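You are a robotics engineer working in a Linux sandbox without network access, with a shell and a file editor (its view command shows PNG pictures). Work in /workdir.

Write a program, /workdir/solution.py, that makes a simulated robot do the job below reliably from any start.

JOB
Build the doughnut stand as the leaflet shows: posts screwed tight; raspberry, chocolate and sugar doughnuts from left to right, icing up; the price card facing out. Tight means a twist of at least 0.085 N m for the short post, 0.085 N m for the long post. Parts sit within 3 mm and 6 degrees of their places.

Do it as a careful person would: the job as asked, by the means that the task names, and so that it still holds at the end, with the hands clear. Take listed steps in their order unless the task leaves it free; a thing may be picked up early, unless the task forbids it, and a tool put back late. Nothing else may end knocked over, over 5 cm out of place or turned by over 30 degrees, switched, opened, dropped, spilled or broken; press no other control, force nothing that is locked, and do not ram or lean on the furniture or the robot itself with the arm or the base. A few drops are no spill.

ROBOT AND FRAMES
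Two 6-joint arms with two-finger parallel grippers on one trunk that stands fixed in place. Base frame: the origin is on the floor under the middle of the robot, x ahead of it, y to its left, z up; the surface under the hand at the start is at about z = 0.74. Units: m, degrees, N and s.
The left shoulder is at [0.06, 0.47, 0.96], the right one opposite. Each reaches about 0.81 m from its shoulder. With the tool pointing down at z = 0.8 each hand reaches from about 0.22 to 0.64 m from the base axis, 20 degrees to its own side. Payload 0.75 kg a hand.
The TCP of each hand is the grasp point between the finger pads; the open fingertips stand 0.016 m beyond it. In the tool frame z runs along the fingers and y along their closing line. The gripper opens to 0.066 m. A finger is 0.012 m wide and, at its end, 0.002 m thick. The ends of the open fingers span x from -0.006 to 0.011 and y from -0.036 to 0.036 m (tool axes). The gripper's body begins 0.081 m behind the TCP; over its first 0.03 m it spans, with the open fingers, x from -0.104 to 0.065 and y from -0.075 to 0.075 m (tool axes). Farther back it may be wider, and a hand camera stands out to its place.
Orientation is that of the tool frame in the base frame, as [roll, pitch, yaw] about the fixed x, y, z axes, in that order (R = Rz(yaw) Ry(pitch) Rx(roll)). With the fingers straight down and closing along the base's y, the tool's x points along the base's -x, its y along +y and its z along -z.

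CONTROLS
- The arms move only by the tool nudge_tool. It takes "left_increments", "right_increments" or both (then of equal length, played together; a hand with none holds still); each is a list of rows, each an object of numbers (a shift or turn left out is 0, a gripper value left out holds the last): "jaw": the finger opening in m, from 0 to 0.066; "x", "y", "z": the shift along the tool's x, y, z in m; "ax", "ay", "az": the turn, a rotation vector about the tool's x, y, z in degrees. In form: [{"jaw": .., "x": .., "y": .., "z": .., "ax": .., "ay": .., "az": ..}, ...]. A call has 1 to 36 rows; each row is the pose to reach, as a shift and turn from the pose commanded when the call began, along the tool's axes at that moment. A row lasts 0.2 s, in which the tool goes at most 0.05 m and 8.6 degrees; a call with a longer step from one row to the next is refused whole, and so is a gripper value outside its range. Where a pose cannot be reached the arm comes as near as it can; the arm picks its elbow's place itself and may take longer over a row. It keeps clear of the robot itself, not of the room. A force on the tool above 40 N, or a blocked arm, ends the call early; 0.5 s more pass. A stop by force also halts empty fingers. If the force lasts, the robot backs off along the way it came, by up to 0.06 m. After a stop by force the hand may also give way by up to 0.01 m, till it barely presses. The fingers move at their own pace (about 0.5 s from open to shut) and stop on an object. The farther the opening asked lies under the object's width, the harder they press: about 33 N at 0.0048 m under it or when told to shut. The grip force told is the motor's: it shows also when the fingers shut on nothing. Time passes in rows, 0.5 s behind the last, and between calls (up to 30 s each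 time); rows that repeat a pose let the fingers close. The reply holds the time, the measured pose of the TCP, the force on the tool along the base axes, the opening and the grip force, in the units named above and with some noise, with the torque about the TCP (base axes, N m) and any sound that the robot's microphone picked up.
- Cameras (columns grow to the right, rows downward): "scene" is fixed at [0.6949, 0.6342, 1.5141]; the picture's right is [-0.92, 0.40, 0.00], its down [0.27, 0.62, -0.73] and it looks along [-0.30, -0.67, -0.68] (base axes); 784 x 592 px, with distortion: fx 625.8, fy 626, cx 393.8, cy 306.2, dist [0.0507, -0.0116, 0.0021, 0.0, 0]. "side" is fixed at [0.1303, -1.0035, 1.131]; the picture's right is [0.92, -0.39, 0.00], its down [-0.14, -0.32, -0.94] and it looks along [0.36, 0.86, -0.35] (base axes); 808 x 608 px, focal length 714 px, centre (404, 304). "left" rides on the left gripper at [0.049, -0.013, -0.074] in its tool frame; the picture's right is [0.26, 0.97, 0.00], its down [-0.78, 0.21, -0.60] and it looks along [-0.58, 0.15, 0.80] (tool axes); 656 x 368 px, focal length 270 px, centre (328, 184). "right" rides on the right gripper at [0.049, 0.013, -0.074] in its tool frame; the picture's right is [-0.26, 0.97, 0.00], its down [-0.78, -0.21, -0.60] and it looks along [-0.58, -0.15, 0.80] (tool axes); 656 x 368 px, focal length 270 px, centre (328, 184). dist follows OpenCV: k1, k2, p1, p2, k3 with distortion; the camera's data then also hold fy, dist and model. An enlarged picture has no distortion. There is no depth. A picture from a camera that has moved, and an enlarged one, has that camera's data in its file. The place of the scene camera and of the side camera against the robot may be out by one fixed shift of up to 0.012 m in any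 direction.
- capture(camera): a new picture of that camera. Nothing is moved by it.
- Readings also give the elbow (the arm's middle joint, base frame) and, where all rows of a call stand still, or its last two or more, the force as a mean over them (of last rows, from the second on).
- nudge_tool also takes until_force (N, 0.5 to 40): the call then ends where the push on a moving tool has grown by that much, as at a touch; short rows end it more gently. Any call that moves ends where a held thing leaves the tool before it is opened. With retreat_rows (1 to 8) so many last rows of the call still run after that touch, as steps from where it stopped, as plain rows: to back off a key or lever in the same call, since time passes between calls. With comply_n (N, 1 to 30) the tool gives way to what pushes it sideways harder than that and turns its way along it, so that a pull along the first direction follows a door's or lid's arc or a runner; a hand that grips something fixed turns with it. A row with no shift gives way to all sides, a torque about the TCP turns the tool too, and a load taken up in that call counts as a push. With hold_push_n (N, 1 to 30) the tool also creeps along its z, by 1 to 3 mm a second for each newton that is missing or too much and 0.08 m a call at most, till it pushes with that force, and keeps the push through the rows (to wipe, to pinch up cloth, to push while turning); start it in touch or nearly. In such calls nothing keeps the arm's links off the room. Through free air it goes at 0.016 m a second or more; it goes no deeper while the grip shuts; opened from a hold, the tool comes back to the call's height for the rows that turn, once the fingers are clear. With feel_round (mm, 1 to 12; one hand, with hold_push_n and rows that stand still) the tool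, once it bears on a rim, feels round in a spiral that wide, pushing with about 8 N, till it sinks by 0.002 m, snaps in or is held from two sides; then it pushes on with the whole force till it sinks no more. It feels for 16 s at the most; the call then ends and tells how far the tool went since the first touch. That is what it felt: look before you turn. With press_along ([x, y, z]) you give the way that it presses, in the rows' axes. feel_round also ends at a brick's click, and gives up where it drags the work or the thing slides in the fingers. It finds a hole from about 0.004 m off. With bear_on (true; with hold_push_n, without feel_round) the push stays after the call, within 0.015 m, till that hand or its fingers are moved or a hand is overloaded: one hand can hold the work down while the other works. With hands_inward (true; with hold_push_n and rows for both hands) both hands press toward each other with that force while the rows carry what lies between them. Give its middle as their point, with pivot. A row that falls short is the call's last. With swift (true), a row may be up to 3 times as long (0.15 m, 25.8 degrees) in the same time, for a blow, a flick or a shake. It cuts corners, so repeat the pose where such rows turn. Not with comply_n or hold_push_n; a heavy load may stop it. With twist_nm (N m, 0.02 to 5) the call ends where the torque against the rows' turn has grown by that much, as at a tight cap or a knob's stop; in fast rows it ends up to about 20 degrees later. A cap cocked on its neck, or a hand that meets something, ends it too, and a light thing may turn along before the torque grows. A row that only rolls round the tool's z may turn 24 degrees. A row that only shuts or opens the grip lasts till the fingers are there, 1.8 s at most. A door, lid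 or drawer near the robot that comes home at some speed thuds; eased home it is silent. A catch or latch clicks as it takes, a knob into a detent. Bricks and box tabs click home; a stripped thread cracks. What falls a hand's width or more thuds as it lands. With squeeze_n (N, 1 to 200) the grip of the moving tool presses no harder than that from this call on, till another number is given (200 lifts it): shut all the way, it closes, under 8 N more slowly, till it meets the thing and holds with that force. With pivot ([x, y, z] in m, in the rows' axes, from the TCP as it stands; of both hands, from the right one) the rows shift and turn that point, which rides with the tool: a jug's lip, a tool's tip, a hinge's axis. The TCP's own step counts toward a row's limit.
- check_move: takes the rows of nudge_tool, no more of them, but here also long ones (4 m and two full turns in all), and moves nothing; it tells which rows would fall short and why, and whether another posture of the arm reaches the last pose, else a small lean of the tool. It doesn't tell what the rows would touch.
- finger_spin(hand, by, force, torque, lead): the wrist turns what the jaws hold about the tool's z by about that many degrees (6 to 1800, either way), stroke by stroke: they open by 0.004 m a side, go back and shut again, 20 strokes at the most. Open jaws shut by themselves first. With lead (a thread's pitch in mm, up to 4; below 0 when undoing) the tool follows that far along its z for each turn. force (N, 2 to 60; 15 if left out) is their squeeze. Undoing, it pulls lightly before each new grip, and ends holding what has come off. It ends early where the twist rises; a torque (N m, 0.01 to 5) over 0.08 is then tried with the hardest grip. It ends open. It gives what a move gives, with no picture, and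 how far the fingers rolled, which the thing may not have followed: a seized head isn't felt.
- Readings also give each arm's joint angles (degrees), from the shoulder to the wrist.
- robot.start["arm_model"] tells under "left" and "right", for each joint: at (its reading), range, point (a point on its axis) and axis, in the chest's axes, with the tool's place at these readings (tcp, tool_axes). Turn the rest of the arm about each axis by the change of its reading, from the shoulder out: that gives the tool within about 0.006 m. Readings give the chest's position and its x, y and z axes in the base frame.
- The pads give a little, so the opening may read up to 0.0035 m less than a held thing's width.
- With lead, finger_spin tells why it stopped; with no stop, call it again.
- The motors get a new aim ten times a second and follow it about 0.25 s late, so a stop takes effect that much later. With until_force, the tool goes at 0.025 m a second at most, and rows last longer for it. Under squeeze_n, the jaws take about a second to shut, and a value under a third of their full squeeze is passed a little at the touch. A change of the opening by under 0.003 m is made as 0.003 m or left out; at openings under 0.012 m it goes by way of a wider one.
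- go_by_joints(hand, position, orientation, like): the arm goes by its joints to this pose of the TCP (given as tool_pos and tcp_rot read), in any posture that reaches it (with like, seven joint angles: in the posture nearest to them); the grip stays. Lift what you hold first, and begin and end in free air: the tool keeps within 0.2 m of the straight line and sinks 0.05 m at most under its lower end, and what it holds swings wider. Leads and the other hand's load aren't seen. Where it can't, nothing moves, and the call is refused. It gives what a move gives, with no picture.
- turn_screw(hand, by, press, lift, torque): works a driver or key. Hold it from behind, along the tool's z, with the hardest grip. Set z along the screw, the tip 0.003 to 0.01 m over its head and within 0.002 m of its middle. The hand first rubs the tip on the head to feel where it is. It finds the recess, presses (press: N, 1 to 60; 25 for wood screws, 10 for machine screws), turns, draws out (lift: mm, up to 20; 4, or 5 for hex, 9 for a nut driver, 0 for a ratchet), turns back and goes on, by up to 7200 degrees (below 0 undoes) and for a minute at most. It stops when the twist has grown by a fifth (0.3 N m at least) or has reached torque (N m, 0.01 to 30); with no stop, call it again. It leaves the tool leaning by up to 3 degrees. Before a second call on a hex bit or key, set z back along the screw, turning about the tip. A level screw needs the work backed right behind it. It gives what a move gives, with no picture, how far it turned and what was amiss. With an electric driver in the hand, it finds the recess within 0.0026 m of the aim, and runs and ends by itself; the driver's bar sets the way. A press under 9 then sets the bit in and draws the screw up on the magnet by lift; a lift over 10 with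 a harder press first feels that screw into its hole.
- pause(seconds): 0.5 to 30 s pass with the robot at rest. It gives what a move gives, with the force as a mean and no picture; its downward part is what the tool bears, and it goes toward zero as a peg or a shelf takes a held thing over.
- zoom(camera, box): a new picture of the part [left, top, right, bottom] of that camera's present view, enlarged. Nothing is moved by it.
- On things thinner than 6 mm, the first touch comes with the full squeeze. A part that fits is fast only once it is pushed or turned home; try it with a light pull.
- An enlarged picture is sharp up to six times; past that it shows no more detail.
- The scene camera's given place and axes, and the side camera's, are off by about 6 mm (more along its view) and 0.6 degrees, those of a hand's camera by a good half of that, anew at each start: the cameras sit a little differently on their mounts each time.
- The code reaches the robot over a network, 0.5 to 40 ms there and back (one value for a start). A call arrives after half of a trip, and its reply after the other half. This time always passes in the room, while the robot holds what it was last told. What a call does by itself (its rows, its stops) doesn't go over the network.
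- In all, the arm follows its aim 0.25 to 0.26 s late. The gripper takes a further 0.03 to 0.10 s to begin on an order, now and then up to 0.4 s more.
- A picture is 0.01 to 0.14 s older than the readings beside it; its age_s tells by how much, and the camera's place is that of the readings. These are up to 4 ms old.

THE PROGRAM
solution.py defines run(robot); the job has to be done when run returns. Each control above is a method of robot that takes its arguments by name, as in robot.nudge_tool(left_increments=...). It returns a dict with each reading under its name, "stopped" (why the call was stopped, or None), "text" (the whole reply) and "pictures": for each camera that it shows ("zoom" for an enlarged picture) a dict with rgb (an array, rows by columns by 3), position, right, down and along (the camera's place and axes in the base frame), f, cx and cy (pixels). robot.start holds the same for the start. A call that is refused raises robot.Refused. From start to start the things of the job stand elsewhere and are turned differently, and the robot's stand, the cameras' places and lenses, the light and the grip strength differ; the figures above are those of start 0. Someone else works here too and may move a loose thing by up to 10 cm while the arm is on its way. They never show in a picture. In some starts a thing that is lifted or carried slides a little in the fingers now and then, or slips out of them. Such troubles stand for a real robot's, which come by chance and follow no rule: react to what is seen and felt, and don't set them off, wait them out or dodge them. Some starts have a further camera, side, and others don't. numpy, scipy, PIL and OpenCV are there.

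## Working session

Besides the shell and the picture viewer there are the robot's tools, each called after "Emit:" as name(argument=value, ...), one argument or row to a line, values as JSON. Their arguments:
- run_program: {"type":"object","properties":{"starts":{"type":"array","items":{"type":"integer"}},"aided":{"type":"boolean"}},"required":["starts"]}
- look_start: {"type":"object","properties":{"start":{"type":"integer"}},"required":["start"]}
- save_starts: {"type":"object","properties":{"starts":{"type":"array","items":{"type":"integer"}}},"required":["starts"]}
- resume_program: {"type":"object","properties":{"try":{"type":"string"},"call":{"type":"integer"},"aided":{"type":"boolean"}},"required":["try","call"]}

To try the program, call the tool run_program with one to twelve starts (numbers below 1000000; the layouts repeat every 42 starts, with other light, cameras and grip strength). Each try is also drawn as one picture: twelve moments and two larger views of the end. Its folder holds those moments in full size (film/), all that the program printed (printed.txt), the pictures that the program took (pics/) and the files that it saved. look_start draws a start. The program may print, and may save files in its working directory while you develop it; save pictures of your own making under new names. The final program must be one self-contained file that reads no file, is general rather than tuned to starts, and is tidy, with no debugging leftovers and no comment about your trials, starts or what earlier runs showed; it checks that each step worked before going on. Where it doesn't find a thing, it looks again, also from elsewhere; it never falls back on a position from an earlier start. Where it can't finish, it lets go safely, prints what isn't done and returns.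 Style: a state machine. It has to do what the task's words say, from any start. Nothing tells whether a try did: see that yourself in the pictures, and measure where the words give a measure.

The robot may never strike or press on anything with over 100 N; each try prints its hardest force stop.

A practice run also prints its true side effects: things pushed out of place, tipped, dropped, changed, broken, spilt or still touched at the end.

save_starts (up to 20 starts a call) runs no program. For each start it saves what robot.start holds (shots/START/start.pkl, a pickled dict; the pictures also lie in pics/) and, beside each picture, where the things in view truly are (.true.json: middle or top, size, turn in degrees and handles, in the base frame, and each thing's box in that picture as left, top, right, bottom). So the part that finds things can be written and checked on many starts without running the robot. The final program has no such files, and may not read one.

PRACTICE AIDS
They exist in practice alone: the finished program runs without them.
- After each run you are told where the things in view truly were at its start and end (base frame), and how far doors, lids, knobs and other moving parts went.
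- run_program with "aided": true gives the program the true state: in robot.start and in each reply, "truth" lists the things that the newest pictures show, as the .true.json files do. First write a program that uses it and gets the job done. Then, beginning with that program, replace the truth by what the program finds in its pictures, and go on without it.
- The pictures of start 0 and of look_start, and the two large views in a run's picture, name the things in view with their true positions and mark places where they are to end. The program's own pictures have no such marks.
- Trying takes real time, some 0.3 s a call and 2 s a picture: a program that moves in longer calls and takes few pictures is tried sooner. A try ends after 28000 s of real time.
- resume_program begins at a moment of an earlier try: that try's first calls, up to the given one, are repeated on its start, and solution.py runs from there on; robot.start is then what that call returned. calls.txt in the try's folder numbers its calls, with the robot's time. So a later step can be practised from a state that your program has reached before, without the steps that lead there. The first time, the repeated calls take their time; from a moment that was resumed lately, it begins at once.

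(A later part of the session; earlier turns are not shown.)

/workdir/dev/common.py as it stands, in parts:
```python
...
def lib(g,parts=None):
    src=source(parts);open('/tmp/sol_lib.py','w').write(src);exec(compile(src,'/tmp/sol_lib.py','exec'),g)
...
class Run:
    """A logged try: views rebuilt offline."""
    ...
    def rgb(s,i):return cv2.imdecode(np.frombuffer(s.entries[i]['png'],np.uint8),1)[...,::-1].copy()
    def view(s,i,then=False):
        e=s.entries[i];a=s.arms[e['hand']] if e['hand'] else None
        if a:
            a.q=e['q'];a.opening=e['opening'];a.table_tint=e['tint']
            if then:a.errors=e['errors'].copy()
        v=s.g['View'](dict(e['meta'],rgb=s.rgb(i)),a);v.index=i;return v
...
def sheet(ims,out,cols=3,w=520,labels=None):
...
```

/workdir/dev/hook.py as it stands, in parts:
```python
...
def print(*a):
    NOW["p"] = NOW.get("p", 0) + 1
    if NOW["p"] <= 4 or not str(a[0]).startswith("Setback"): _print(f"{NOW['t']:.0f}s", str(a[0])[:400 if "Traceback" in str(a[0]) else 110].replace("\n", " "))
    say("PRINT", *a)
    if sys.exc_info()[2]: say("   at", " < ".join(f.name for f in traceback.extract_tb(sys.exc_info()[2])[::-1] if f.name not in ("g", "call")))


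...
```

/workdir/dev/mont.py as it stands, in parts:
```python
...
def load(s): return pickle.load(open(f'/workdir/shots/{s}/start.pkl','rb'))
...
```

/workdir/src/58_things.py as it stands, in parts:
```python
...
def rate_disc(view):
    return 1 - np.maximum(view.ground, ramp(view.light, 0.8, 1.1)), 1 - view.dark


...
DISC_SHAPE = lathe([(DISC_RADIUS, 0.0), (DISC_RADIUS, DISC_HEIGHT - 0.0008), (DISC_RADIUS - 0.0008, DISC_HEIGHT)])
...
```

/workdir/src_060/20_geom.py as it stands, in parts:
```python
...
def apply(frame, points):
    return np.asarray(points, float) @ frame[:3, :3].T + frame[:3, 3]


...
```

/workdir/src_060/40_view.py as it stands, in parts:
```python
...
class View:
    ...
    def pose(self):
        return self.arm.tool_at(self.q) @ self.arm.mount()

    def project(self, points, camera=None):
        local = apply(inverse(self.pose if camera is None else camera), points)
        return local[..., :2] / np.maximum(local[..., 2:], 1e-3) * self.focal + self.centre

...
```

```bash
cd /workdir && grep -v "^ *[0-9.]*s* *$" runs/064_start96/trace.txt | sed -n 1,140p | cut -c1-200
```

```text
0s c0 v-1 survey
28s c21 v8 calibrate
77s c39 v16 calibrated 8 [-0.  -0.2  0.   0.8  0.1  0.4 -0.   0.3 -0.2  0.8  0.1 -0.4  0.1 -0.3 -0.3]
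112s c59 v25 calibrate
159s c77 v33 calibrated 16 [-0.4 -0.4  0.2  0.2 -0.3 -0.3  0.1  1.1 -0.4 -0.  -0.7  0.3 -0.1  0.1  0.2]
159s c77 v33 bench {'disc': 3, 'card': 1, 'raspberry': 3, 'chocolate': 4, 'sugar': 3, 'overturned doughnut': 0, 'short post': 0, 'long post': 0} base [473.7  25.1] 94
185s c85 v36 posts ['long post', 'short post', 'short post'] [[], [], []]
200s c92 v39 study True sugar [ 691.1 -412.5  753.9] lean 5 to -87 {'name': 'mini sugar doughnut', 'centre': [0.693, -0.412, 0.754], 'size': [0.056, 0.053, 0.021], 'yaw': -95.0, 'tilt': 11, 'foot_top_
200s c92 v39 == call 92 PLACE_BASE
200s c92 v39 ferry
214s c95 v40 pick left disc [348.  72. 740.] tilt 0 az -30
217s c97 v41    fit disc  [ 0.8  2.9 -0.   0.   0.   0. ] s1.00
218s c99 v42    fit disc  [-0.2  0.2 -0.1  0.   0.   0. ] s1.00
224s c104 v43    held disc [-0.1  0.1 -0.1] [ 0.  -0.2 -0. ] s0.85
224s c104 v43    picked True 0.0559 21.4
224s c104 v43 set_down [440. 336. 740.]
231s c108 v43    press -0.6 of 0.0 [-0.9  0.8]
234s c110 v43 == call 110 PLACE_BASE
234s c110 v43 drag left [-90.   0.   0.] tilt 20
238s c112 v44    veins 86 [-0.2  0.1 -0.   0. ]
257s c130 v44    hauled [364.1  23.5 793.8] [14.1, -2.1, -4.7] 0.0054
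261s c133 v44 find_base
264s c135 v45    outlines s0.98 [ 1.1 -0.2  0.3  0.4]
264s c135 v45    veins 215 [-0.2 -0.2 -0.2 -0. ]
264s c135 v45    base [386.5  25.5] 94
264s c135 v45 == call 135 PLACE_BASE
264s c135 v45 drag left [-29.    7.8   0. ] tilt 0
267s c137 v46    veins 97 [-0.8  0.1 -0.2 -0. ]
280s c148 v46    hauled [337.1  26.7 788.4] [14.4, -6.1, -9.0] 0.0053
283s c151 v46 find_base
286s c153 v47    outlines s0.98 [-1.   0.3  0.6 -1.7]
286s c153 v47    veins 217 [ 0.2 -0.5 -0.8 -0.1]
286s c153 v47    base [360.1  31.3] 91
286s c153 v47 == call 153 DISCS
286s c153 v47 pick left disc [439.1 336.8 740. ] tilt 10 az -20
290s c155 v48    fit disc  [ 0.  -0.1  0.1 -0.  -0.   0. ] s1.00
291s c157 v49    fit disc  [ 0.1  0.1 -0.1  0.   0.   0. ] s1.00
299s c164 v50    held disc [-0.5  0.2 -0.3] [ 0.1 -0.2 -0. ] s1.00
299s c164 v50    picked True 0.0559 21.0
299s c164 v50 fit_disc 0
303s c166 v51    held disc [ 0.1 -0.   0. ] [-0.  0.  0.] s1.00
303s c166 v51    veins 95 [ 0.4 -0.1 -0.3 -0.1]
311s c175 v51    press 6.5 of 6.5 [-0.2 -0.9]
314s c179 v51    press 16.9 of 17.0 [0.7 0.4]
317s c181 v51 == call 181 DISCS
317s c181 v51 ferry
322s c183 v52 pick left disc [688. 300. 740.] tilt 20 az 10
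325s c185 v53    fit disc  [ 4.1  1.7  0.1  0.  -0.  -0. ] s1.00
327s c187 v54    fit disc  [ 0.5  0.1  0.  -0.  -0.   0. ] s1.00
334s c194 v55    held disc [-0.4  0.2 -0.3] [ 0.   0.1 -0. ] s1.00
334s c194 v55    picked True 0.0564 20.9
334s c194 v55 set_down [616. 452. 740.]
341s c198 v55    press -0.4 of 0.0 [-0.2 -0.5]
344s c200 v55 == call 200 DISCS
344s c200 v55 pick left disc [615.8 451.5 740. ] tilt 0 az -0
346s c202 v56    fit disc  [-1.  -0.   0.1  0.  -0.   0. ] s1.00
348s c204 v57    fit disc  [ 0.1 -0.2  0.1  0.  -0.   0. ] s1.00
354s c210 v58    held disc [ 0.1  0.2 -0.6] [ 0.   0.1 -0. ] s1.00
354s c210 v58    picked True 0.0559 21.1
354s c210 v58 fit_disc 1
360s c212 v59    held disc [ 0.   0.1 -0.1] [-0.  0. -0.] s1.00
360s c212 v59    veins 93 [ 0.4 -0.3 -0.2 -0. ]
367s c221 v59    press 5.5 of 6.5 [ 0.8 -0.9]
371s c225 v59    press 15.2 of 17.0 [ 0.9 -0.7]
374s c227 v59 == call 227 DISCS
374s c227 v59 ferry
386s c230 v60 pick right disc [660. -84. 740.] tilt 45 az 30
388s c232 v61    fit disc  [-0.6 -4.3 -0.1  0.  -0.   0. ] s0.89
390s c234 v62    fit disc  [-4.  -1.4 -0.1  0.  -0.   0. ] s0.78
395s c238 v62 PRINT Setback in DISCS: the fingers missed the disc
395s c238 v62    at close_on < pick < ferry < fetch < discs < work
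399s c241 v62 survey
453s c279 v80 find_base
456s c281 v81    outlines s0.99 [-0.1 -0.3  1.7  0.9]
456s c281 v81    veins 149 [-0.1 -0.5 -0.   0.1]
456s c281 v81 bench {'disc': 1, 'card': 1, 'raspberry': 3, 'chocolate': 4, 'sugar': 3, 'overturned doughnut': 0, 'short post': 0, 'long post': 0} base [360.8  31.9] 91
473s c288 v84 posts ['long post', 'short post', 'short post'] [['disc'], ['disc'], []]
490s c295 v87 study True disc [710.1 -68.3 744.5] lean 0 to 0 {'name': 'slate disc', 'centre': [0.71, -0.067, 0.744], 'size': [0.058, 0.058, 0.009], 'yaw': -125.0, 'tilt': 0, 'foot_top_z': [0.74, 0.74
502s c301 v90 study True sugar [ 690.9 -412.3  753.8] lean 6 to -89 {'name': 'mini sugar doughnut', 'centre': [0.693, -0.412, 0.754], 'size': [0.056, 0.053, 0.021], 'yaw': -95.0, 'tilt': 11, 'foot_top
502s c301 v90 == call 301 DISCS
502s c301 v90 PRINT Setback in DISCS: no disc can be brought to the stand
502s c301 v90    at fetch < discs < work
507s c304 v90 survey
558s c342 v108 find_base
561s c344 v109    outlines s1.00 [0.5 0.1 1.8 1. ]
561s c344 v109    veins 152 [-0.2 -0.5 -0.   0.1]
561s c344 v109 bench {'disc': 1, 'card': 1, 'raspberry': 3, 'chocolate': 4, 'sugar': 3, 'overturned doughnut': 0, 'short post': 0, 'long post': 0} base [360.4  32.3] 91
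578s c351 v112 posts ['long post', 'short post', 'short post'] [['disc'], ['disc'], []]
595s c358 v115 study True disc [710.2 -68.1 744.5] lean 0 to 0 {'name': 'slate disc', 'centre': [0.71, -0.067, 0.744], 'size': [0.058, 0.058, 0.009], 'yaw': -125.0, 'tilt': 0, 'foot_top_z': [0.74, 0.7
607s c364 v118 study True sugar [ 691.1 -412.5  753.8] lean 5 to -86 {'name': 'mini sugar doughnut', 'centre': [0.693, -0.412, 0.754], 'size': [0.056, 0.053, 0.021], 'yaw': -95.0, 'tilt': 11, 'foot_to
607s c364 v118 == call 364 DISCS
607s c364 v118 PRINT Setback in DISCS: no disc can be brought to the stand
607s c364 v118    at fetch < discs < work
612s c367 v118 survey
664s c405 v136 find_base
667s c407 v137    outlines s1.00 [ 0.4 -0.2  1.6  1. ]
667s c407 v137    veins 149 [-0.1 -0.5 -0.1  0.1]
667s c407 v137 bench {'disc': 1, 'card': 1, 'raspberry': 3, 'chocolate': 4, 'sugar': 3, 'overturned doughnut': 0, 'short post': 0, 'long post': 0} base [360.7  32.3] 91
684s c414 v140 posts ['long post', 'short post', 'short post'] [['disc'], ['disc'], []]
699s c421 v143 study True sugar [ 691.3 -412.6  753.7] lean 5 to -96 {'name': 'mini sugar doughnut', 'centre': [0.693, -0.412, 0.754], 'size': [0.056, 0.053, 0.021], 'yaw': -95.0, 'tilt': 11, 'foot_to
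699s c421 v143 == call 421 DISCS
699s c421 v143 PRINT Setback in DISCS: no disc can be brought to the stand
699s c421 v143    at fetch < discs < work
704s c424 v143 survey
754s c462 v161 find_base
757s c464 v162    outlines s0.99 [ 0.3 -0.   1.4  1. ]
757s c464 v162    veins 149 [-0.1 -0.5  0.   0.1]
757s c464 v162 bench {'disc': 1, 'card': 1, 'raspberry': 3, 'chocolate': 4, 'sugar': 3, 'overturned doughnut': 0, 'short post': 0, 'long post': 0} base [360.5  32.2] 91
774s c471 v165 posts ['long post', 'short post', 'short post'] [['disc'], ['disc'], []]
789s c478 v168 study True sugar [ 691.2 -412.5  753.7] lean 5 to -86 {'name': 'mini sugar doughnut', 'centre': [0.693, -0.412, 0.754], 'size': [0.056, 0.053, 0.021], 'yaw': -95.0, 'tilt': 11, 'foot_to
789s c478 v168 == call 478 DISCS
789s c478 v168 PRINT Setback in DISCS: no disc can be brought to the stand
789s c478 v168    at fetch < discs < work
794s c481 v168 survey
845s c519 v186 find_base
849s c521 v187    outlines s0.99 [0.3 0.1 1.5 1. ]
849s c521 v187    veins 152 [-0.1 -0.5 -0.1  0.1]
849s c521 v187 bench {'disc': 1, 'card': 1, 'raspberry': 3, 'chocolate': 4, 'sugar': 3, 'overturned doughnut': 0, 'short post': 0, 'long post': 0} base [360.5  32.2] 91
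866s c528 v190 posts ['long post', 'short post', 'short post'] [['disc'], ['disc'], []]
880s c535 v193 study True sugar [ 691.2 -412.6  753.9] lean 5 to -94 {'name': 'mini sugar doughnut', 'centre': [0.693, -0.412, 0.754], 'size': [0.056, 0.053, 0.021], 'yaw': -95.0, 'tilt': 11, 'foot_to
880s c535 v193 == call 535 DISCS
880s c535 v193 PRINT Setback in DISCS: no disc can be brought to the stand
880s c535 v193    at fetch < discs < work
886s c538 v193 survey
937s c576 v211 find_base
940s c578 v212    outlines s1.00 [0.3 0.2 1.6 0.9]
940s c578 v212    veins 149 [-0.2 -0.5 -0.1  0.2]
940s c578 v212 bench {'disc': 1, 'card': 1, 'raspberry': 3, 'chocolate': 4, 'sugar': 3, 'overturned doughnut': 0, 'short post': 0, 'long post': 0} base [360.4  32.1] 91
957s c585 v215 posts ['long post', 'short post', 'short post'] [['disc'], ['disc'], []]
972s c592 v218 study True sugar [ 690.9 -412.4  753.8] lean 5 to -87 {'name': 'mini sugar doughnut', 'centre': [0.693, -0.412, 0.754], 'size': [0.056, 0.053, 0.021], 'yaw': -95.0, 'tilt': 11, 'foot_to
972s c592 v218 == call 592 DISCS
972s c592 v218 PRINT Setback in DISCS: no disc can be brought to the stand
972s c592 v218    at fetch < discs < work
977s c595 v218 survey
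1028s c633 v236 find_base
1031s c635 v237    outlines s0.99 [ 0.5 -0.   1.5  0.9]
1031s c635 v237    veins 151 [-0.2 -0.5  0.   0.2]
1031s c635 v237 bench {'disc': 1, 'card': 1, 'raspberry': 3, 'chocolate': 4, 'sugar': 3, 'overturned doughnut': 0, 'short post': 0, 'long post': 0} base [360.5  32.3] 91
1048s c642 v240 posts ['long post', 'short post', 'short post'] [['disc'], ['disc'], []]
1063s c649 v243 study True sugar [ 691.9 -412.6  753.6] lean 5 to -106 {'name': 'mini sugar doughnut', 'centre': [0.693, -0.412, 0.754], 'size': [0.056, 0.053, 0.021], 'yaw': -95.0, 'tilt': 11, 'foot_
```

View /workdir/runs/064_start96/film.png

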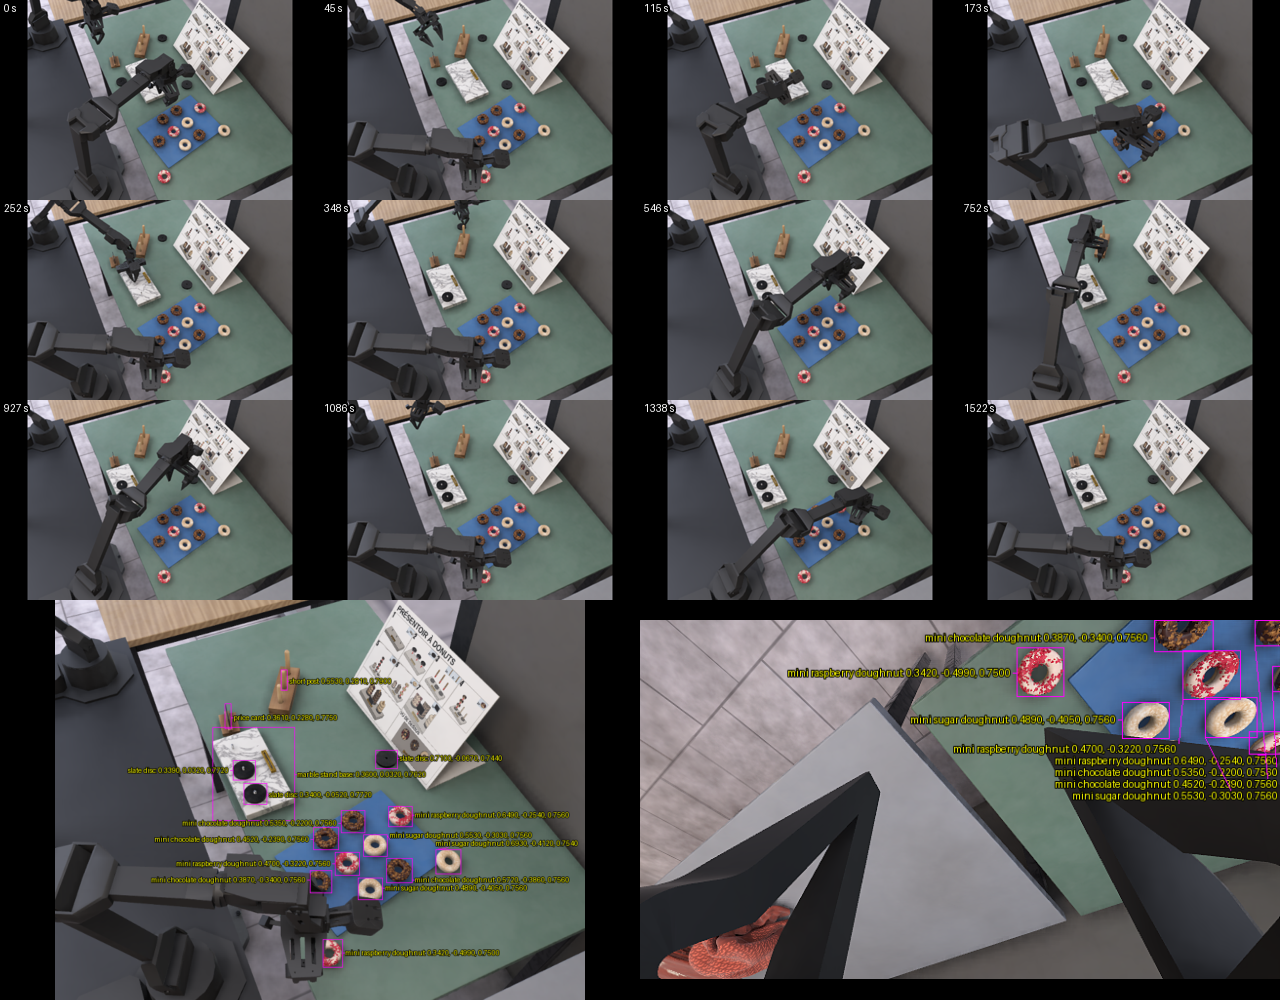

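```bash
cd /workdir/dev && cat > t160.py <<'EOF'
import pickle,numpy as np
L=pickle.load(open('/workdir/runs/064_start96/log.pkl','rb'))
n=0
for e in L:
    if e['kind']=='call':
        n+=1
        if 225<=n<=243:
            r=e['reply'];d=[x['centre'] for x in e['truth'] or [] if 'disc' in x['name'] and x['centre'][0]>0.6]
            print(n,e['name'],r.get('t'),r.get('right_tool_pos'),r.get('right_opening'),d)
print({e['kind'] for e in L})
EOF
python3 t160.py; ls ../runs/064_start96 ../runs/064_start96/pics | head -20; sed -n 1,60p common.py; cat ../src/58_things.py
```

```text
225 nudge_tool 370.9 [0.2574, -0.5719, 1.053] 0.066 [[0.663, -0.086, 0.744]]
226 nudge_tool 372.3 [0.2574, -0.5719, 1.053] 0.066 [[0.663, -0.086, 0.744]]
227 nudge_tool 373.6 [0.2574, -0.5719, 1.053] 0.066 [[0.663, -0.086, 0.744]]
228 nudge_tool 379.9 [0.2574, -0.5719, 1.053] 0.066 [[0.663, -0.086, 0.744]]
229 nudge_tool 385.6 [0.4377, -0.0023, 0.8797] 0.066 [[0.663, -0.086, 0.744]]
230 capture None None None [[0.663, -0.086, 0.744]]
231 nudge_tool 388.2 [0.6125, -0.1079, 0.8045] 0.066 [[0.663, -0.086, 0.744]]
232 capture None None None [[0.663, -0.086, 0.744]]
233 nudge_tool 389.6 [0.6334, -0.0988, 0.7782] 0.066 [[0.663, -0.086, 0.744]]
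234 capture None None None [[0.663, -0.086, 0.744]]
235 nudge_tool 390.8 [0.6435, -0.0923, 0.7646] 0.066 [[0.663, -0.086, 0.744]]
236 nudge_tool 392.1 [0.6486, -0.0889, 0.7597] 0.066 [[0.663, -0.086, 0.744]]
237 nudge_tool 393.6 [0.649, -0.0894, 0.7595] 0.0 [[0.71, -0.067, 0.744]]
238 nudge_tool 394.7 [0.6492, -0.0897, 0.7596] 0.0658 [[0.71, -0.067, 0.744]]
239 pause 396.2 [0.6492, -0.0896, 0.7598] 0.0658 [[0.71, -0.067, 0.744]]
240 nudge_tool 397.3 [0.6494, -0.0899, 0.7599] 0.0658 [[0.71, -0.067, 0.744]]
241 nudge_tool 399.2 [0.6268, -0.1047, 0.7898] 0.0658 [[0.71, -0.067, 0.744]]
242 nudge_tool 405.4 [0.2586, -0.5711, 1.0538] 0.0658 [[0.71, -0.067, 0.744]]
243 nudge_tool 407.3 [0.2583, -0.571, 1.0536] 0.0658 [[0.71, -0.067, 0.744]]
{'view', 'note', 'call'}
../runs/064_start96:
calls.txt
film
film.png
log.pkl
pics
printed.txt
solution.py
trace.txt

../runs/064_start96/pics:
000_left.json
000_left.png
000_right.json
000_right.png
000_scene.json
000_scene.png
000_side.json
000_side.png
006_left.json
import glob,pickle,sys,json,os
import numpy as np
np.set_printoptions(precision=2,suppress=True,linewidth=200)
def source(parts=None):
    return ''.join(open(f).read() for f in sorted(glob.glob('/workdir/src/*.py')) if parts is None or int(os.path.basename(f)[:2])<=parts)
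def lib(g,parts=None):
    src=source(parts);open('/tmp/sol_lib.py','w').write(src);exec(compile(src,'/tmp/sol_lib.py','exec'),g)
class Stub:
    class Refused(Exception):pass
    def __init__(s,n):s.start=pickle.load(open(f'/workdir/shots/{n}/start.pkl','rb'))
TRUTH=pickle.load(open('/workdir/dev/truth.pkl','rb'))

import cv2
class Run:
    """A logged try: views rebuilt offline."""
    def __init__(s,path,g,own_errors=True):
        s.path=path if '/' in path else f'/workdir/runs/{path}' if os.path.isdir(f'/workdir/runs/{path}') else sorted(glob.glob(f'/workdir/runs/{path}*'))[-1]
        s.log=pickle.load(open(s.path+'/log.pkl','rb'));s.n=int(s.path.split('start')[-1]);s.g=g
        s.robot=Stub(s.n if os.path.isdir(f"/workdir/shots/{s.n}") else s.n%42)
        s.entries=[e for e in s.log if e['kind']=='view'];s.notes=[e for e in s.log if e['kind']=='note'];s.calls=[e for e in s.log if e['kind']=='call']
        s.arms={h:g['Arm'](s.robot,h) for h in('left','right')}
        for h,a in s.arms.items():
            es=[e for e in s.entries if e['hand']==h]
            if es:a.errors=es[-1]['errors'].copy()
    def rgb(s,i):return cv2.imdecode(np.frombuffer(s.entries[i]['png'],np.uint8),1)[...,::-1].copy()
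    def view(s,i,then=False):
        e=s.entries[i];a=s.arms[e['hand']] if e['hand'] else None
        if a:
            a.q=e['q'];a.opening=e['opening'];a.table_tint=e['tint']
            if then:a.errors=e['errors'].copy()
        v=s.g['View'](dict(e['meta'],rgb=s.rgb(i)),a);v.index=i;return v
    def tagged(s,tag):return [e['index'] for e in s.entries if e['tag']==tag]
def sheet(ims,out,cols=3,w=520,labels=None):
    res=[]
    for k,im in enumerate(ims):
        im=np.asarray(im)
        if im.ndim==2:im=np.dstack([np.clip(im*255 if im.dtype!=np.uint8 else im,0,255).astype(np.uint8)]*3)
        im=cv2.resize(im[...,::-1].copy(),(w,int(im.shape[0]*w/im.shape[1])),interpolation=cv2.INTER_AREA if im.shape[1]>w else cv2.INTER_CUBIC)
        cv2.putText(im,str(labels[k] if labels else k),(4,14),0,0.5,(0,255,255),1);res.append(im)
    rows=[]
    for i in range(0,len(res),cols):
        r=res[i:i+cols];h=max(x.shape[0] for x in r)
        rows.append(np.hstack([np.pad(x,((0,h-x.shape[0]),(0,0),(0,0))) for x in r]+[np.zeros((h,w,3),np.uint8)]*(cols-len(r))))
    cv2.imwrite('/workdir/out/'+out,np.vstack(rows))
# ---------------------------------------------------------------- the loose parts
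def post_shape(length):
    """The wooden part of a post, above its brass ferrule."""
    dome = [(POST_RADIUS * np.cos(a), length + POST_RADIUS * (np.sin(a) - 1)) for a in np.radians([0, 20, 40, 60, 80])]
    return lathe([(POST_RADIUS, FERRULE)] + dome, 32)


def rate_disc(view):
    return 1 - np.maximum(view.ground, ramp(view.light, 0.8, 1.1)), 1 - view.dark


def rate_ring(view):
    return 1 - view.ground, np.maximum(view.plain, view.dark)


def rate_post(view):
    return view.warm * (1 - view.brass) * ramp(view.light, 0.25, 0.4), np.ones_like(view.warm)


def rate_card(view, lightest=0.95):
    """The card mirrors what is near it: grey at a glancing angle, and dark brown over its holder."""
    grey = ramp(view.light, lightest, lightest - 0.2) * (1 - view.ground) * ramp(view.warmth, 0.25, 0.15)
    body, width = np.maximum(grey, ramp(view.light, 0.56, 0.46) * view.warm), int(view.focal / 40) | 1
    return cv2.morphologyEx(body, cv2.MORPH_CLOSE, np.ones((width, width), np.uint8)), 1 - body


def rate_card_on_marble(view):
    return rate_card(view, 0.78)


def rate_rack(view):
    return view.warm, view.ground


DISC_SHAPE = lathe([(DISC_RADIUS, 0.0), (DISC_RADIUS, DISC_HEIGHT - 0.0008), (DISC_RADIUS - 0.0008, DISC_HEIGHT)])
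# A doughnut's coating makes its outline sit a little high.
RING_SHAPE = lathe([(0.019 + 0.0095 * np.cos(a), 0.0015 + RING_HEIGHT / 2 * (1 + np.sin(a)))
                    for a in np.radians(np.arange(-90, 91, 15))])
CARD_SHAPE = block(np.r_[-CARD[:2] / 2, 0.0], np.r_[CARD[:2] / 2, CARD[2]])
RACK_SHAPE = block(np.r_[-RACK[:2] / 2, 0.002], np.r_[RACK[:2] / 2, RACK[2]])
# For each kind of part: its shape, its rating, its radius and height, its width in the grip, the squeeze it takes.
KINDS = {"disc": (DISC_SHAPE, rate_disc, DISC_RADIUS, DISC_HEIGHT, (0.053, 0.061), 200),
         "card": (CARD_SHAPE, rate_card, CARD[1] / 2, CARD[2], (0.001, 0.005), 200)}
KINDS.update({name: (RING_SHAPE, rate_ring, RING_RADIUS, RING_HEIGHT, (0.044, 0.060), 3.0) for name in (*FLAVOURS, OVERTURNED)})
KINDS.update({name: (post_shape(length), rate_post, POST_RADIUS, length, (0.011, 0.016), 200)
              for name, length in POST_LENGTHS.items()})
CARD_GUESSES = 0.007 * np.array([(x, y, 0) for x in (0, 1, -1) for y in (0, 1, -1)])    # its print has false edges
PAD = 0.008 * UP    # where the pads hold a post or the card, in the tool frame


class Thing:
    """A part, with its origin in the middle of its foot."""

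    def __init__(self, kind, frame):
        self.kind, self.pose = kind, frame
        self.moves = self.setbacks = 0
        self.shape, self.rate, self.radius, self.height, self.grip_range, self.squeeze = KINDS[kind]

    @property
    def place(self):
        return self.pose[:3, 3]

    @property
    def middle(self):
        return apply(self.pose, self.height / 2 * UP)

    @property
    def is_upright(self):
        return self.pose[2, 2] > np.cos(np.radians(15.0))

    @property
    def is_ring(self):
        return self.shape is RING_SHAPE

    @property
    def is_round(self):
        return self.kind == "disc" or self.is_ring

    @property
    def open_jaw(self):
        return WIDE_OPEN if self.is_round else 0.036

    @property
    def release_jaw(self):
        return WIDE_OPEN if self.is_round else 2 * self.radius + 0.012

    def obstacle(self):
        if self.kind == "card":
            return prism(self.place, self.place[2] + self.height, (CARD[0] / 2, 0.0), self.radius, heading(self.pose[:3, 0]))
        axis = self.pose[:3, 2]
        slant = np.hypot(axis[0], axis[1])
        top = self.middle[2] + self.height / 2 * abs(axis[2]) + self.radius * slant
        return prism(self.middle, top, (self.height / 2 * slant, 0.0), self.radius, heading(axis))

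    def grip_rotations(self, tilt):
        """The tool rotations with this tilt against the part's axis in which the pads lie square on it."""
        if self.kind == "card":
            return [tool_rotation(heading(self.pose[:3, 0]) + turn, tilt) for turn in (0, 180)]
        slant = np.eye(3) if self.is_upright else self.pose[:3, :3]
        return [slant @ tool_rotation(azimuth, tilt) for azimuth in range(0, 360, 10)]

    def grip_pose(self, rotation):
        """The tool pose with this rotation at which the pads lie on the part."""
        if self.is_round:
            depth, gap = (0.004, 0.002) if self.kind == "disc" else (0.007, 0.003)
            tilt = np.radians(lean(rotation[:, 2] @ self.pose[:3, :3]))
            pad, height = FINGERTIP - depth * UP, gap + depth * np.cos(tilt) + 0.0055 * np.sin(tilt)
        elif self.is_upright:
            pad, height = PAD, self.height - (0.008 if self.kind == "card" else 0.012)
        else:
            pad, height = FINGERTIP - 0.0035 * UP, self.height - 0.016
        return pose(apply(self.pose, height * UP) - rotation @ pad, rotation)

    def in_grip(self, tool):
        """The part's pose in the tool frame once the pads have centred it and set it square."""
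        held = inverse(tool) @ self.pose
        axis, across = held[:3, 2] * (1, 0, 1) / np.hypot(held[0, 2], held[2, 2]), np.array([0.0, np.sign(held[1, 1]), 0.0])
        height = (PAD - held[:3, 3]) @ axis
        foot = apply(held, height * UP) * (1, 0, 1) - height * axis
        return pose(foot, np.column_stack([np.cross(across, axis), across, axis]))

    def hull_points(self):
        """A few points all over the part, in its own frame."""
        if self.kind == "card":
            return block(CARD_SHAPE.min(0), CARD_SHAPE.max(0), 0.02)
        return lathe([(self.radius, z) for z in np.linspace(0, self.height, int(self.height / 0.02) + 2)], 10)

    def is_clear(self, points):
        """Which points have an outline to go by: a disc's wall mirrors the ground, and holders hide a part's foot."""
        return points[:, 2] > (-1.0 if self.is_ring else {"disc": 0.007, "card": 0.014}.get(self.kind, 0.03))

    def fit(self, views, guess, spread, rough=True):
        """The part's pose and its support. A doughnut's topping makes its outline too ragged for a narrow search."""
        reaches = (0.012, 0.005, 0.003) if self.is_ring else (0.012, 0.005, 0.002, 0.0015)
        shifts = CARD_GUESSES if rough and self.kind == "card" else CARD_GUESSES[:1]
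        return max((fit_shape(views, self.shape, guess @ pose(shift), spread, self.rate, reaches[0 if rough else 1:],
                              keep=self.is_clear) for shift in shifts), key=lambda fit: fit[1])

    def fit_fallen(self, views):
        """The pose and the support of a part that may lie on something or lean on it."""
        if not self.is_round:
            return self.fit(views, self.pose, (0.006, 0.006, 0.006, 8.0, 8.0, 0.01))
        guesses = [from_twist(np.r_[self.middle + rise * UP, slant, 0.0]) @ pose(-self.height / 2 * UP)
                   for rise in (0.0, 0.012) for slant in ((0, 0), (28, 0), (-28, 0), (0, 28), (0, -28))]
        return max((self.fit(views, guess, (0.01, 0.01, 0.01, 15.0, 15.0, 0.01)) for guess in guesses), key=lambda fit: fit[1])

    def fit_held(self, view, held):
        """The part's pose in the tool frame and its support; between the pads it can only slide and swing."""
        def keep(points):
            return (self.kind != "disc") | self.is_clear(apply(inverse(held), points + PAD))

        shape, swings = apply(held, self.shape) - PAD, (0,)
        if self.is_ring:
            middle = shape.mean(0)
            shape = middle + (shape - middle) * (1.025, (view.opening + 0.0025) / (2 * RING_RADIUS), 1.0)
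            spread = (0.0015, 0.0002, 0.0002, 0.03, 0.1, 0.01)
        elif self.kind == "disc":
            spread = (0.003, 0.001, 0.0005, 0.3, 0.6, 0.01)
        else:
            spread, swings = (0.002, 0.0005, 0.001, 1.0, 4.0, 1.0), (0, 6, -6, 12, -12, 18, -18, 26, -26, 34, -34)
        best, best_support = held, 0.0
        for swing in swings:
            found, support = fit_shape([view], shape, pose(PAD, rot_y(swing)), spread, self.rate, (0.006, 0.002, 0.001),
                                       frame=lambda _: view.arm.mount(), keep=keep)
            if support > best_support + 0.03:
                best, best_support = found @ pose(-PAD) @ held, support
            if best_support > 0.9:
                break
        return best, best_support


def top_colours(views, frame):
    """The mean lightness, crimson and warmth of the top of a doughnut with this pose."""
    points, samples = apply(frame, lathe([(radius, 0.019) for radius in (0.014, 0.018, 0.022)], 36)), []
    for view in views:
        pixels = view.project(points)[None]
        ratings = view.light, view.crimson, view.warmth, 1.0
        samples.append([view.sample(rating * view.open, pixels).sum() for rating in ratings])
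    *sums, count = np.sum(samples, axis=0)
    return np.array(sums) / max(count, 1.0)


def top_ring(view, foot, counts):
    """Seen from straight above a stack with this foot: how surely it shows, how many doughnuts it has, and the top one."""
    fits = [fit_shape([view], RING_SHAPE, shifted(foot, RING_HEIGHT * (count - 1) * UP), (0.004, 0.004, 0.02, 0.01, 0.01, 0.01),
                      rate_ring, (0.007, 0.003)) for count in counts]
    found, support = max(fits, key=lambda fit: fit[1])
    light, crimson, warmth = top_colours([view], found)
    if light < 0.7 and warmth < 0.3:
        return support, 0, None
    count, flavour = max(1, round((found[2, 3] - foot[2, 3]) / RING_HEIGHT) + 1), flavour_of(light, crimson, warmth)
    if count == 1 and flavour == "chocolate":   # where the disc's rim shows beside it, the two look alike
        beside_disc = view.open * view.beside([apply(foot, DISC_SHAPE * (1.02, 1.02, 0.0))])
        found = fit_shape([view], RING_SHAPE, levelled(found, foot[2, 3] + 0.0015), (0.004, 0.004, 0.0005, 0.01, 0.01, 0.01),
                          rate_ring, (0.003, 0.003, 0.003), unhidden=lambda _: beside_disc)[0]
    return support, count, Thing(flavour, found)


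class Flank:
    """How a doughnut looks from the side while it is the top one of its stack, and where on the stand it lies then."""

    POINTS = lathe([(0.018 + 0.011 * np.cos(a), RING_HEIGHT / 2 + 0.011 * np.sin(a)) for a in np.radians(range(-45, 46, 5))], 180)
    POINTS = POINTS[np.abs(heading(POINTS.T)) < 75]
    SHIFTS = 0.0004 * np.array([(x, y, 0) for x in range(-15, 16) for y in range(-15, 16)])

    def __init__(self, view, base, place):
        self.place, self.facing = place, heading(apply(inverse(base), view.pose[:3, 3]) - place)
        self.grains = self.grain(view, [base @ pose(place, rot_z(self.facing + turn)) for turn in range(-20, 21)])

    def grain(self, view, frames):
        """For each pose of the doughnut, the fine pattern of light and shade that the view shows on its flank."""
        light = np.log(view.light + 0.1)
        samples = view.sample(light - cv2.GaussianBlur(light, (0, 0), 3),
                              view.project(np.array([apply(frame, self.POINTS) for frame in frames])))
        samples -= samples.mean(1, keepdims=True)
        return samples / (np.linalg.norm(samples, axis=1, keepdims=True) + 1e-6)

    def find(self, view, base):
        """How well a later view from the same place shows the doughnut, and how far it has shifted."""
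        frames = [base @ pose(self.place + shift, rot_z(self.facing)) for shift in self.SHIFTS]
        likeness = self.grain(view, frames) @ self.grains.T
        return likeness.max(), self.SHIFTS[likeness.max(1).argmax()]


def card_slide(view, held):
    """How far the held card has slid along its length, by the near end of its top edge; its faces only mirror."""
    end = np.sign(held[0, 0])
    steps = end * apply(inverse(held), PAD)[0] + np.arange(-0.014, 0.02, 0.0001)
    lines = [[(end * (CARD[0] / 2 + step), y, CARD[2]) for step in steps] for y in (-0.0006, 0.0, 0.0006)]
    light = view.sample(view.light, view.project(apply(held, lines), view.arm.mount())).mean(0)
    rise = ndimage.gaussian_filter1d(np.log(light + 0.15), 4, order=1)
    peaks = (rise >= ndimage.maximum_filter1d(rise, 15)) & (rise > 0.4 * rise.max())
    return end * steps[np.argmax(peaks)]
```

```bash
cd /workdir/dev && cat > t161.py <<'EOF'
from common import *
lib(globals())
R=Run('064_start96',globals())
ims=[]
for i in (61,62):
    v=R.view(i,then=True)
    T=pose((0.663,-0.086,0.740))
    px=v.project(apply(T,DISC_SHAPE))
    c=px.mean(0).astype(int);h=int(np.ptp(px[:,0])*0.9)
    im=R.rgb(i).copy()
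    a,b=rate_disc(v)
    def crop(x):return x[max(0,c[1]-h):c[1]+h,max(0,c[0]-h):c[0]+h]
    o=im.copy()
    for p in px[len(px)*2//3:]:cv2.circle(o,tuple(int(round(x)) for x in p),0,(255,255,0),-1)
    ims+=[crop(im),crop(o),crop(a*v.open),crop(b*v.open)]
    print(im.shape,v.light.shape)
sheet(ims,'d96.png',4,400)
EOF
python3 t161.py; cat ../src/40_view.py
```

```text
(368, 656, 3) (368, 656)
(368, 656, 3) (368, 656)
# ---------------------------------------------------------------- pictures
TABLE_TINT = np.array([-0.16, -0.08])   # log(red / green) and log(blue / green) of the table in white light


def picture_pose(picture):
    u, _, v = np.linalg.svd(np.array([picture["right"], picture["down"], picture["along"]], float).T)
    return pose(picture["position"], u @ v)


def ramp(values, zero, one):
    return np.clip((values - zero) / (one - zero), 0.0, 1.0)


class View:
    """A picture of a hand's camera, with that camera's pose and colour ratings for each pixel."""

    def __init__(self, picture, arm):
        self.rgb = np.asarray(picture["rgb"])
        self.focal = picture["f"]
        self.centre = np.array([picture["cx"], picture["cy"]]) - 0.5
        self.arm, self.q, self.opening = arm, arm.q.copy(), arm.opening
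        self.smooth = cv2.GaussianBlur(self.rgb.astype(np.float32), (0, 0), 0.8)
        self.open = self.beside_fingers()
        self.red, self.blue, self.light = self.balance()

    @property
    def pose(self):
        return self.arm.tool_at(self.q) @ self.arm.mount()

    def project(self, points, camera=None):
        local = apply(inverse(self.pose if camera is None else camera), points)
        return local[..., :2] / np.maximum(local[..., 2:], 1e-3) * self.focal + self.centre

    def sample(self, image, pixels):
        pixels = np.clip(pixels, -1e4, 1e4).astype(np.float32)
        return cv2.remap(image, pixels[..., 0], pixels[..., 1], cv2.INTER_LINEAR)

    def merit(self):
        """How well each pixel shows the table: near, steep and unhidden counts most."""
        rows, columns = np.indices(self.open.shape, np.float32)
        across, down = (columns - self.centre[0]) / self.focal, (rows - self.centre[1]) / self.focal
        x, y, z, height = self.pose[2]
        steep = np.maximum(-(x * across + y * down + z) / np.sqrt(across ** 2 + down ** 2 + 1), 0.01)
        return (self.open * ramp(steep, 0.35, 0.9) / ((height - TABLE) / steep + 0.1) ** 2).astype(np.float32)

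    def beside(self, shapes, camera=None):
        """The pixels that none of these convex shapes covers."""
        mask = np.ones(self.rgb.shape[:2], np.uint8)
        for shape in shapes:
            cv2.fillConvexPoly(mask, cv2.convexHull(np.clip(self.project(shape, camera), -2e4, 2e4).astype(np.int32)), 0)
        return mask

    def beside_fingers(self):
        mask = self.beside([finger_section(near, side, self.opening) + finger_section(far, side, self.opening)
                            for side in (-1, 1) for near, far in zip(FINGER, FINGER[1:])], self.arm.mount())
        margin = int(self.focal * (0.015 if self.arm.errors.any() else 0.06))
        return cv2.erode(mask, np.ones((2 * margin + 1,) * 2, np.uint8)).astype(np.float32)

    def balance(self):
        """The pixels' red and blue tint and their lightness, without the colour cast that the table shows.

        What is overexposed stays white.
        """
        logs = np.log(self.smooth + 4.0)
        tint = np.stack([logs[..., 0] - logs[..., 1], logs[..., 2] - logs[..., 1]], -1)
        greenish = ((tint.sum(-1) < -0.13) & (np.abs(tint[..., 0] - tint[..., 1] + 0.05) < 0.33) & (tint[..., 0] < 0.04)
                    & (self.smooth[..., 1] > 60) & (self.open > 0))
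        known = self.arm.table_tint
        if greenish.mean() > (0.25 if known is not None else 0.02):
            known = np.r_[np.median(tint[greenish], axis=0), np.median(self.smooth[..., 1][greenish])]
        elif known is None:
            known = np.r_[TABLE_TINT, 130.0]
        self.arm.table_tint = known
        cast = np.insert(known[:2] - TABLE_TINT, 1, 0.0).astype(np.float32)
        red, green, blue = np.moveaxis(np.minimum(logs - cast, np.log(np.float32(259)) - cast.max()), -1, 0)
        return red - green, blue - green, self.smooth[..., 1] / np.float32(known[2])

    # ---- ratings from 0 to 1 for each pixel
    @property
    def warmth(self):
        return self.red - self.blue

    @property
    def table(self):
        warmth = self.warmth
        return (ramp(self.red + self.blue, -0.09, -0.15) * ramp(warmth, 0.14, 0.08) * ramp(warmth, -0.38, -0.30)
                * ramp(self.light, 0.25, 0.35))

    @property
    def tray(self):
        return ramp(self.warmth, -0.33, -0.43) * ramp(self.light, 0.15, 0.25)

    @property
    def ground(self):
        return np.maximum(self.table, self.tray)

    @property
    def white(self):
        return (ramp(np.abs(self.red + self.blue), 0.14, 0.09) * ramp(np.abs(self.warmth), 0.2, 0.13)
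                * ramp(self.light, 0.6, 0.8))

    @property
    def plain(self):
        return np.maximum(self.ground, self.white)

    @property
    def warm(self):
        return ramp(self.warmth, 0.10, 0.18) * ramp(self.red, -0.04, 0.01)

    @property
    def brass(self):
        return ramp(self.blue, -0.65, -0.85) * ramp(self.red + 0.4 * self.blue, 0.05, -0.05)

    @property
    def dark(self):
        return ramp(self.light, 0.72, 0.55) * (1 - self.ground) * ramp(self.warmth, 0.25, 0.15)

    @property
    def crimson(self):
        return (ramp(self.red, 0.2, 0.4) * ramp(self.blue + 0.15 * self.red, -0.12, 0.0)
                * ramp(self.red + np.log(self.light + 0.01), -0.3, 0.0))


def outline(view, camera, shape, count):
    """Points on the outline of a convex shape, their pixels and the outward normals there."""
    pixels = view.project(shape, camera)
    hull = cv2.convexHull(pixels.astype(np.float32), returnPoints=False)[:, 0]
    after = np.roll(hull, -1)
    edges = pixels[after] - pixels[hull]
    lengths = np.linalg.norm(edges, axis=1) + 1e-9
    ends = np.cumsum(lengths)
    stations = (np.arange(count) + 0.5) / count * ends[-1]
    index = np.searchsorted(ends, stations)
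    part = (1 - (ends[index] - stations) / lengths[index])[:, None]
    points = shape[hull[index]] * (1 - part) + shape[after[index]] * part
    normals = edges[index][:, ::-1] * (1, -1) / lengths[index, None]
    placed = view.project(points, camera)
    outward = np.sign(np.sum(normals * (placed - pixels[hull].mean(0)), axis=1))
    return points, placed, normals * outward[:, None]


def find_edges(view, pixels, normals, reach, inside, outside):
    """Seeks along each normal the step from inside to outside; gives its pixel and whether it is there."""
    band = int(np.clip(view.focal / 45, 6, 14))
    steps = np.arange(-reach - band - 2, reach + band + 2.1, 0.5)
    lines = pixels[:, None] + steps[None, :, None] * normals[:, None]
    within = ndimage.uniform_filter1d(view.sample(inside, lines), band, axis=1)
    without = ndimage.uniform_filter1d(view.sample(outside, lines), band, axis=1)
    shift = band // 2 + 2
    score = np.roll(within, shift, axis=1) * np.roll(without, -shift, axis=1)
    slope = np.linalg.norm(np.gradient(view.sample(view.smooth, lines), axis=1), axis=2)
    slope *= view.sample(view.open, lines) > 0.99
    rating = ramp(score, 0.3, 0.7) * slope * (np.abs(steps) <= reach) * (1 - 0.3 * np.abs(steps) / reach)
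    best = np.clip(rating.argmax(1), 1, len(steps) - 2)
    each = np.arange(len(pixels))
    before, peak, after = (slope[each, best + k] for k in (-1, 0, 1))
    fine = np.clip(0.5 * (before - after) / np.minimum(before - 2 * peak + after, -1e-3), -1, 1)
    return pixels + (steps[best] + 0.5 * fine)[:, None] * normals, rating[each, best] > 1.0


def fit_shape(views, shape, guess, spread, rate, reaches, frame=None, count=120, keep=None, unhidden=lambda view: view.open):
    """Fits a convex shape's pose to its outlines in the views.

    spread: how far the pose may leave the guess, along and about its own axes (m, degrees).
    rate: gives a view's ratings of the inside and the outside. reaches: search widths (m), wide to narrow.
    frame: gives a view's camera pose in the frame of the fit; the base frame if left out.
    keep, unhidden: tell which points of the shape, and which pixels of a view, are to be used.
    Returns the pose and the share of the outline in view that agrees with it.
    """
    spread, state, support = np.asarray(spread, float), np.zeros(6), 0.0
    sights = [(view, view.pose if frame is None else frame(view), unhidden(view), rate(view)) for view in views]
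    for reach in reaches:
        placed, found, in_view = guess @ from_twist(state * spread), [], 0
        for view, camera, usable, (inside, outside) in sights:
            points, pixels, normals = outline(view, inverse(placed) @ camera, shape, count)
            pixel_size = np.linalg.norm(apply(placed, points.mean(0)) - camera[:3, 3]) / view.focal
            hits, good = find_edges(view, pixels, normals, np.clip(reach / pixel_size, 2, 150), inside, outside)
            wanted = view.sample(usable, pixels[None])[0] > 0.99
            if keep is not None:
                wanted &= keep(points)
            good &= wanted
            in_view += wanted.sum()
            found.append((view, camera, points[good], hits[good], normals[good] * pixel_size))
        if sum(len(entry[2]) for entry in found) < 10:
            return guess, 0.0
        noise = max(reach / 6, 0.0003)

        def misses(x):
            moved = guess @ from_twist(x * spread)
            return np.concatenate([np.sum((view.project(apply(moved, points), camera) - hits) * scale, axis=1)
                                   for view, camera, points, hits, scale in found])

        def residuals(x):
            scaled = misses(x) / noise
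            return np.r_[np.sign(scaled) * np.sqrt(np.log1p(scaled ** 2)), x]

        state = least_squares(residuals, state, method="lm", diff_step=None, max_nfev=120).x
        support = np.sum(np.abs(misses(state)) < max(reach / 2, 0.0008)) / max(in_view, count / 3)
    return guess @ from_twist(state * spread), support
```

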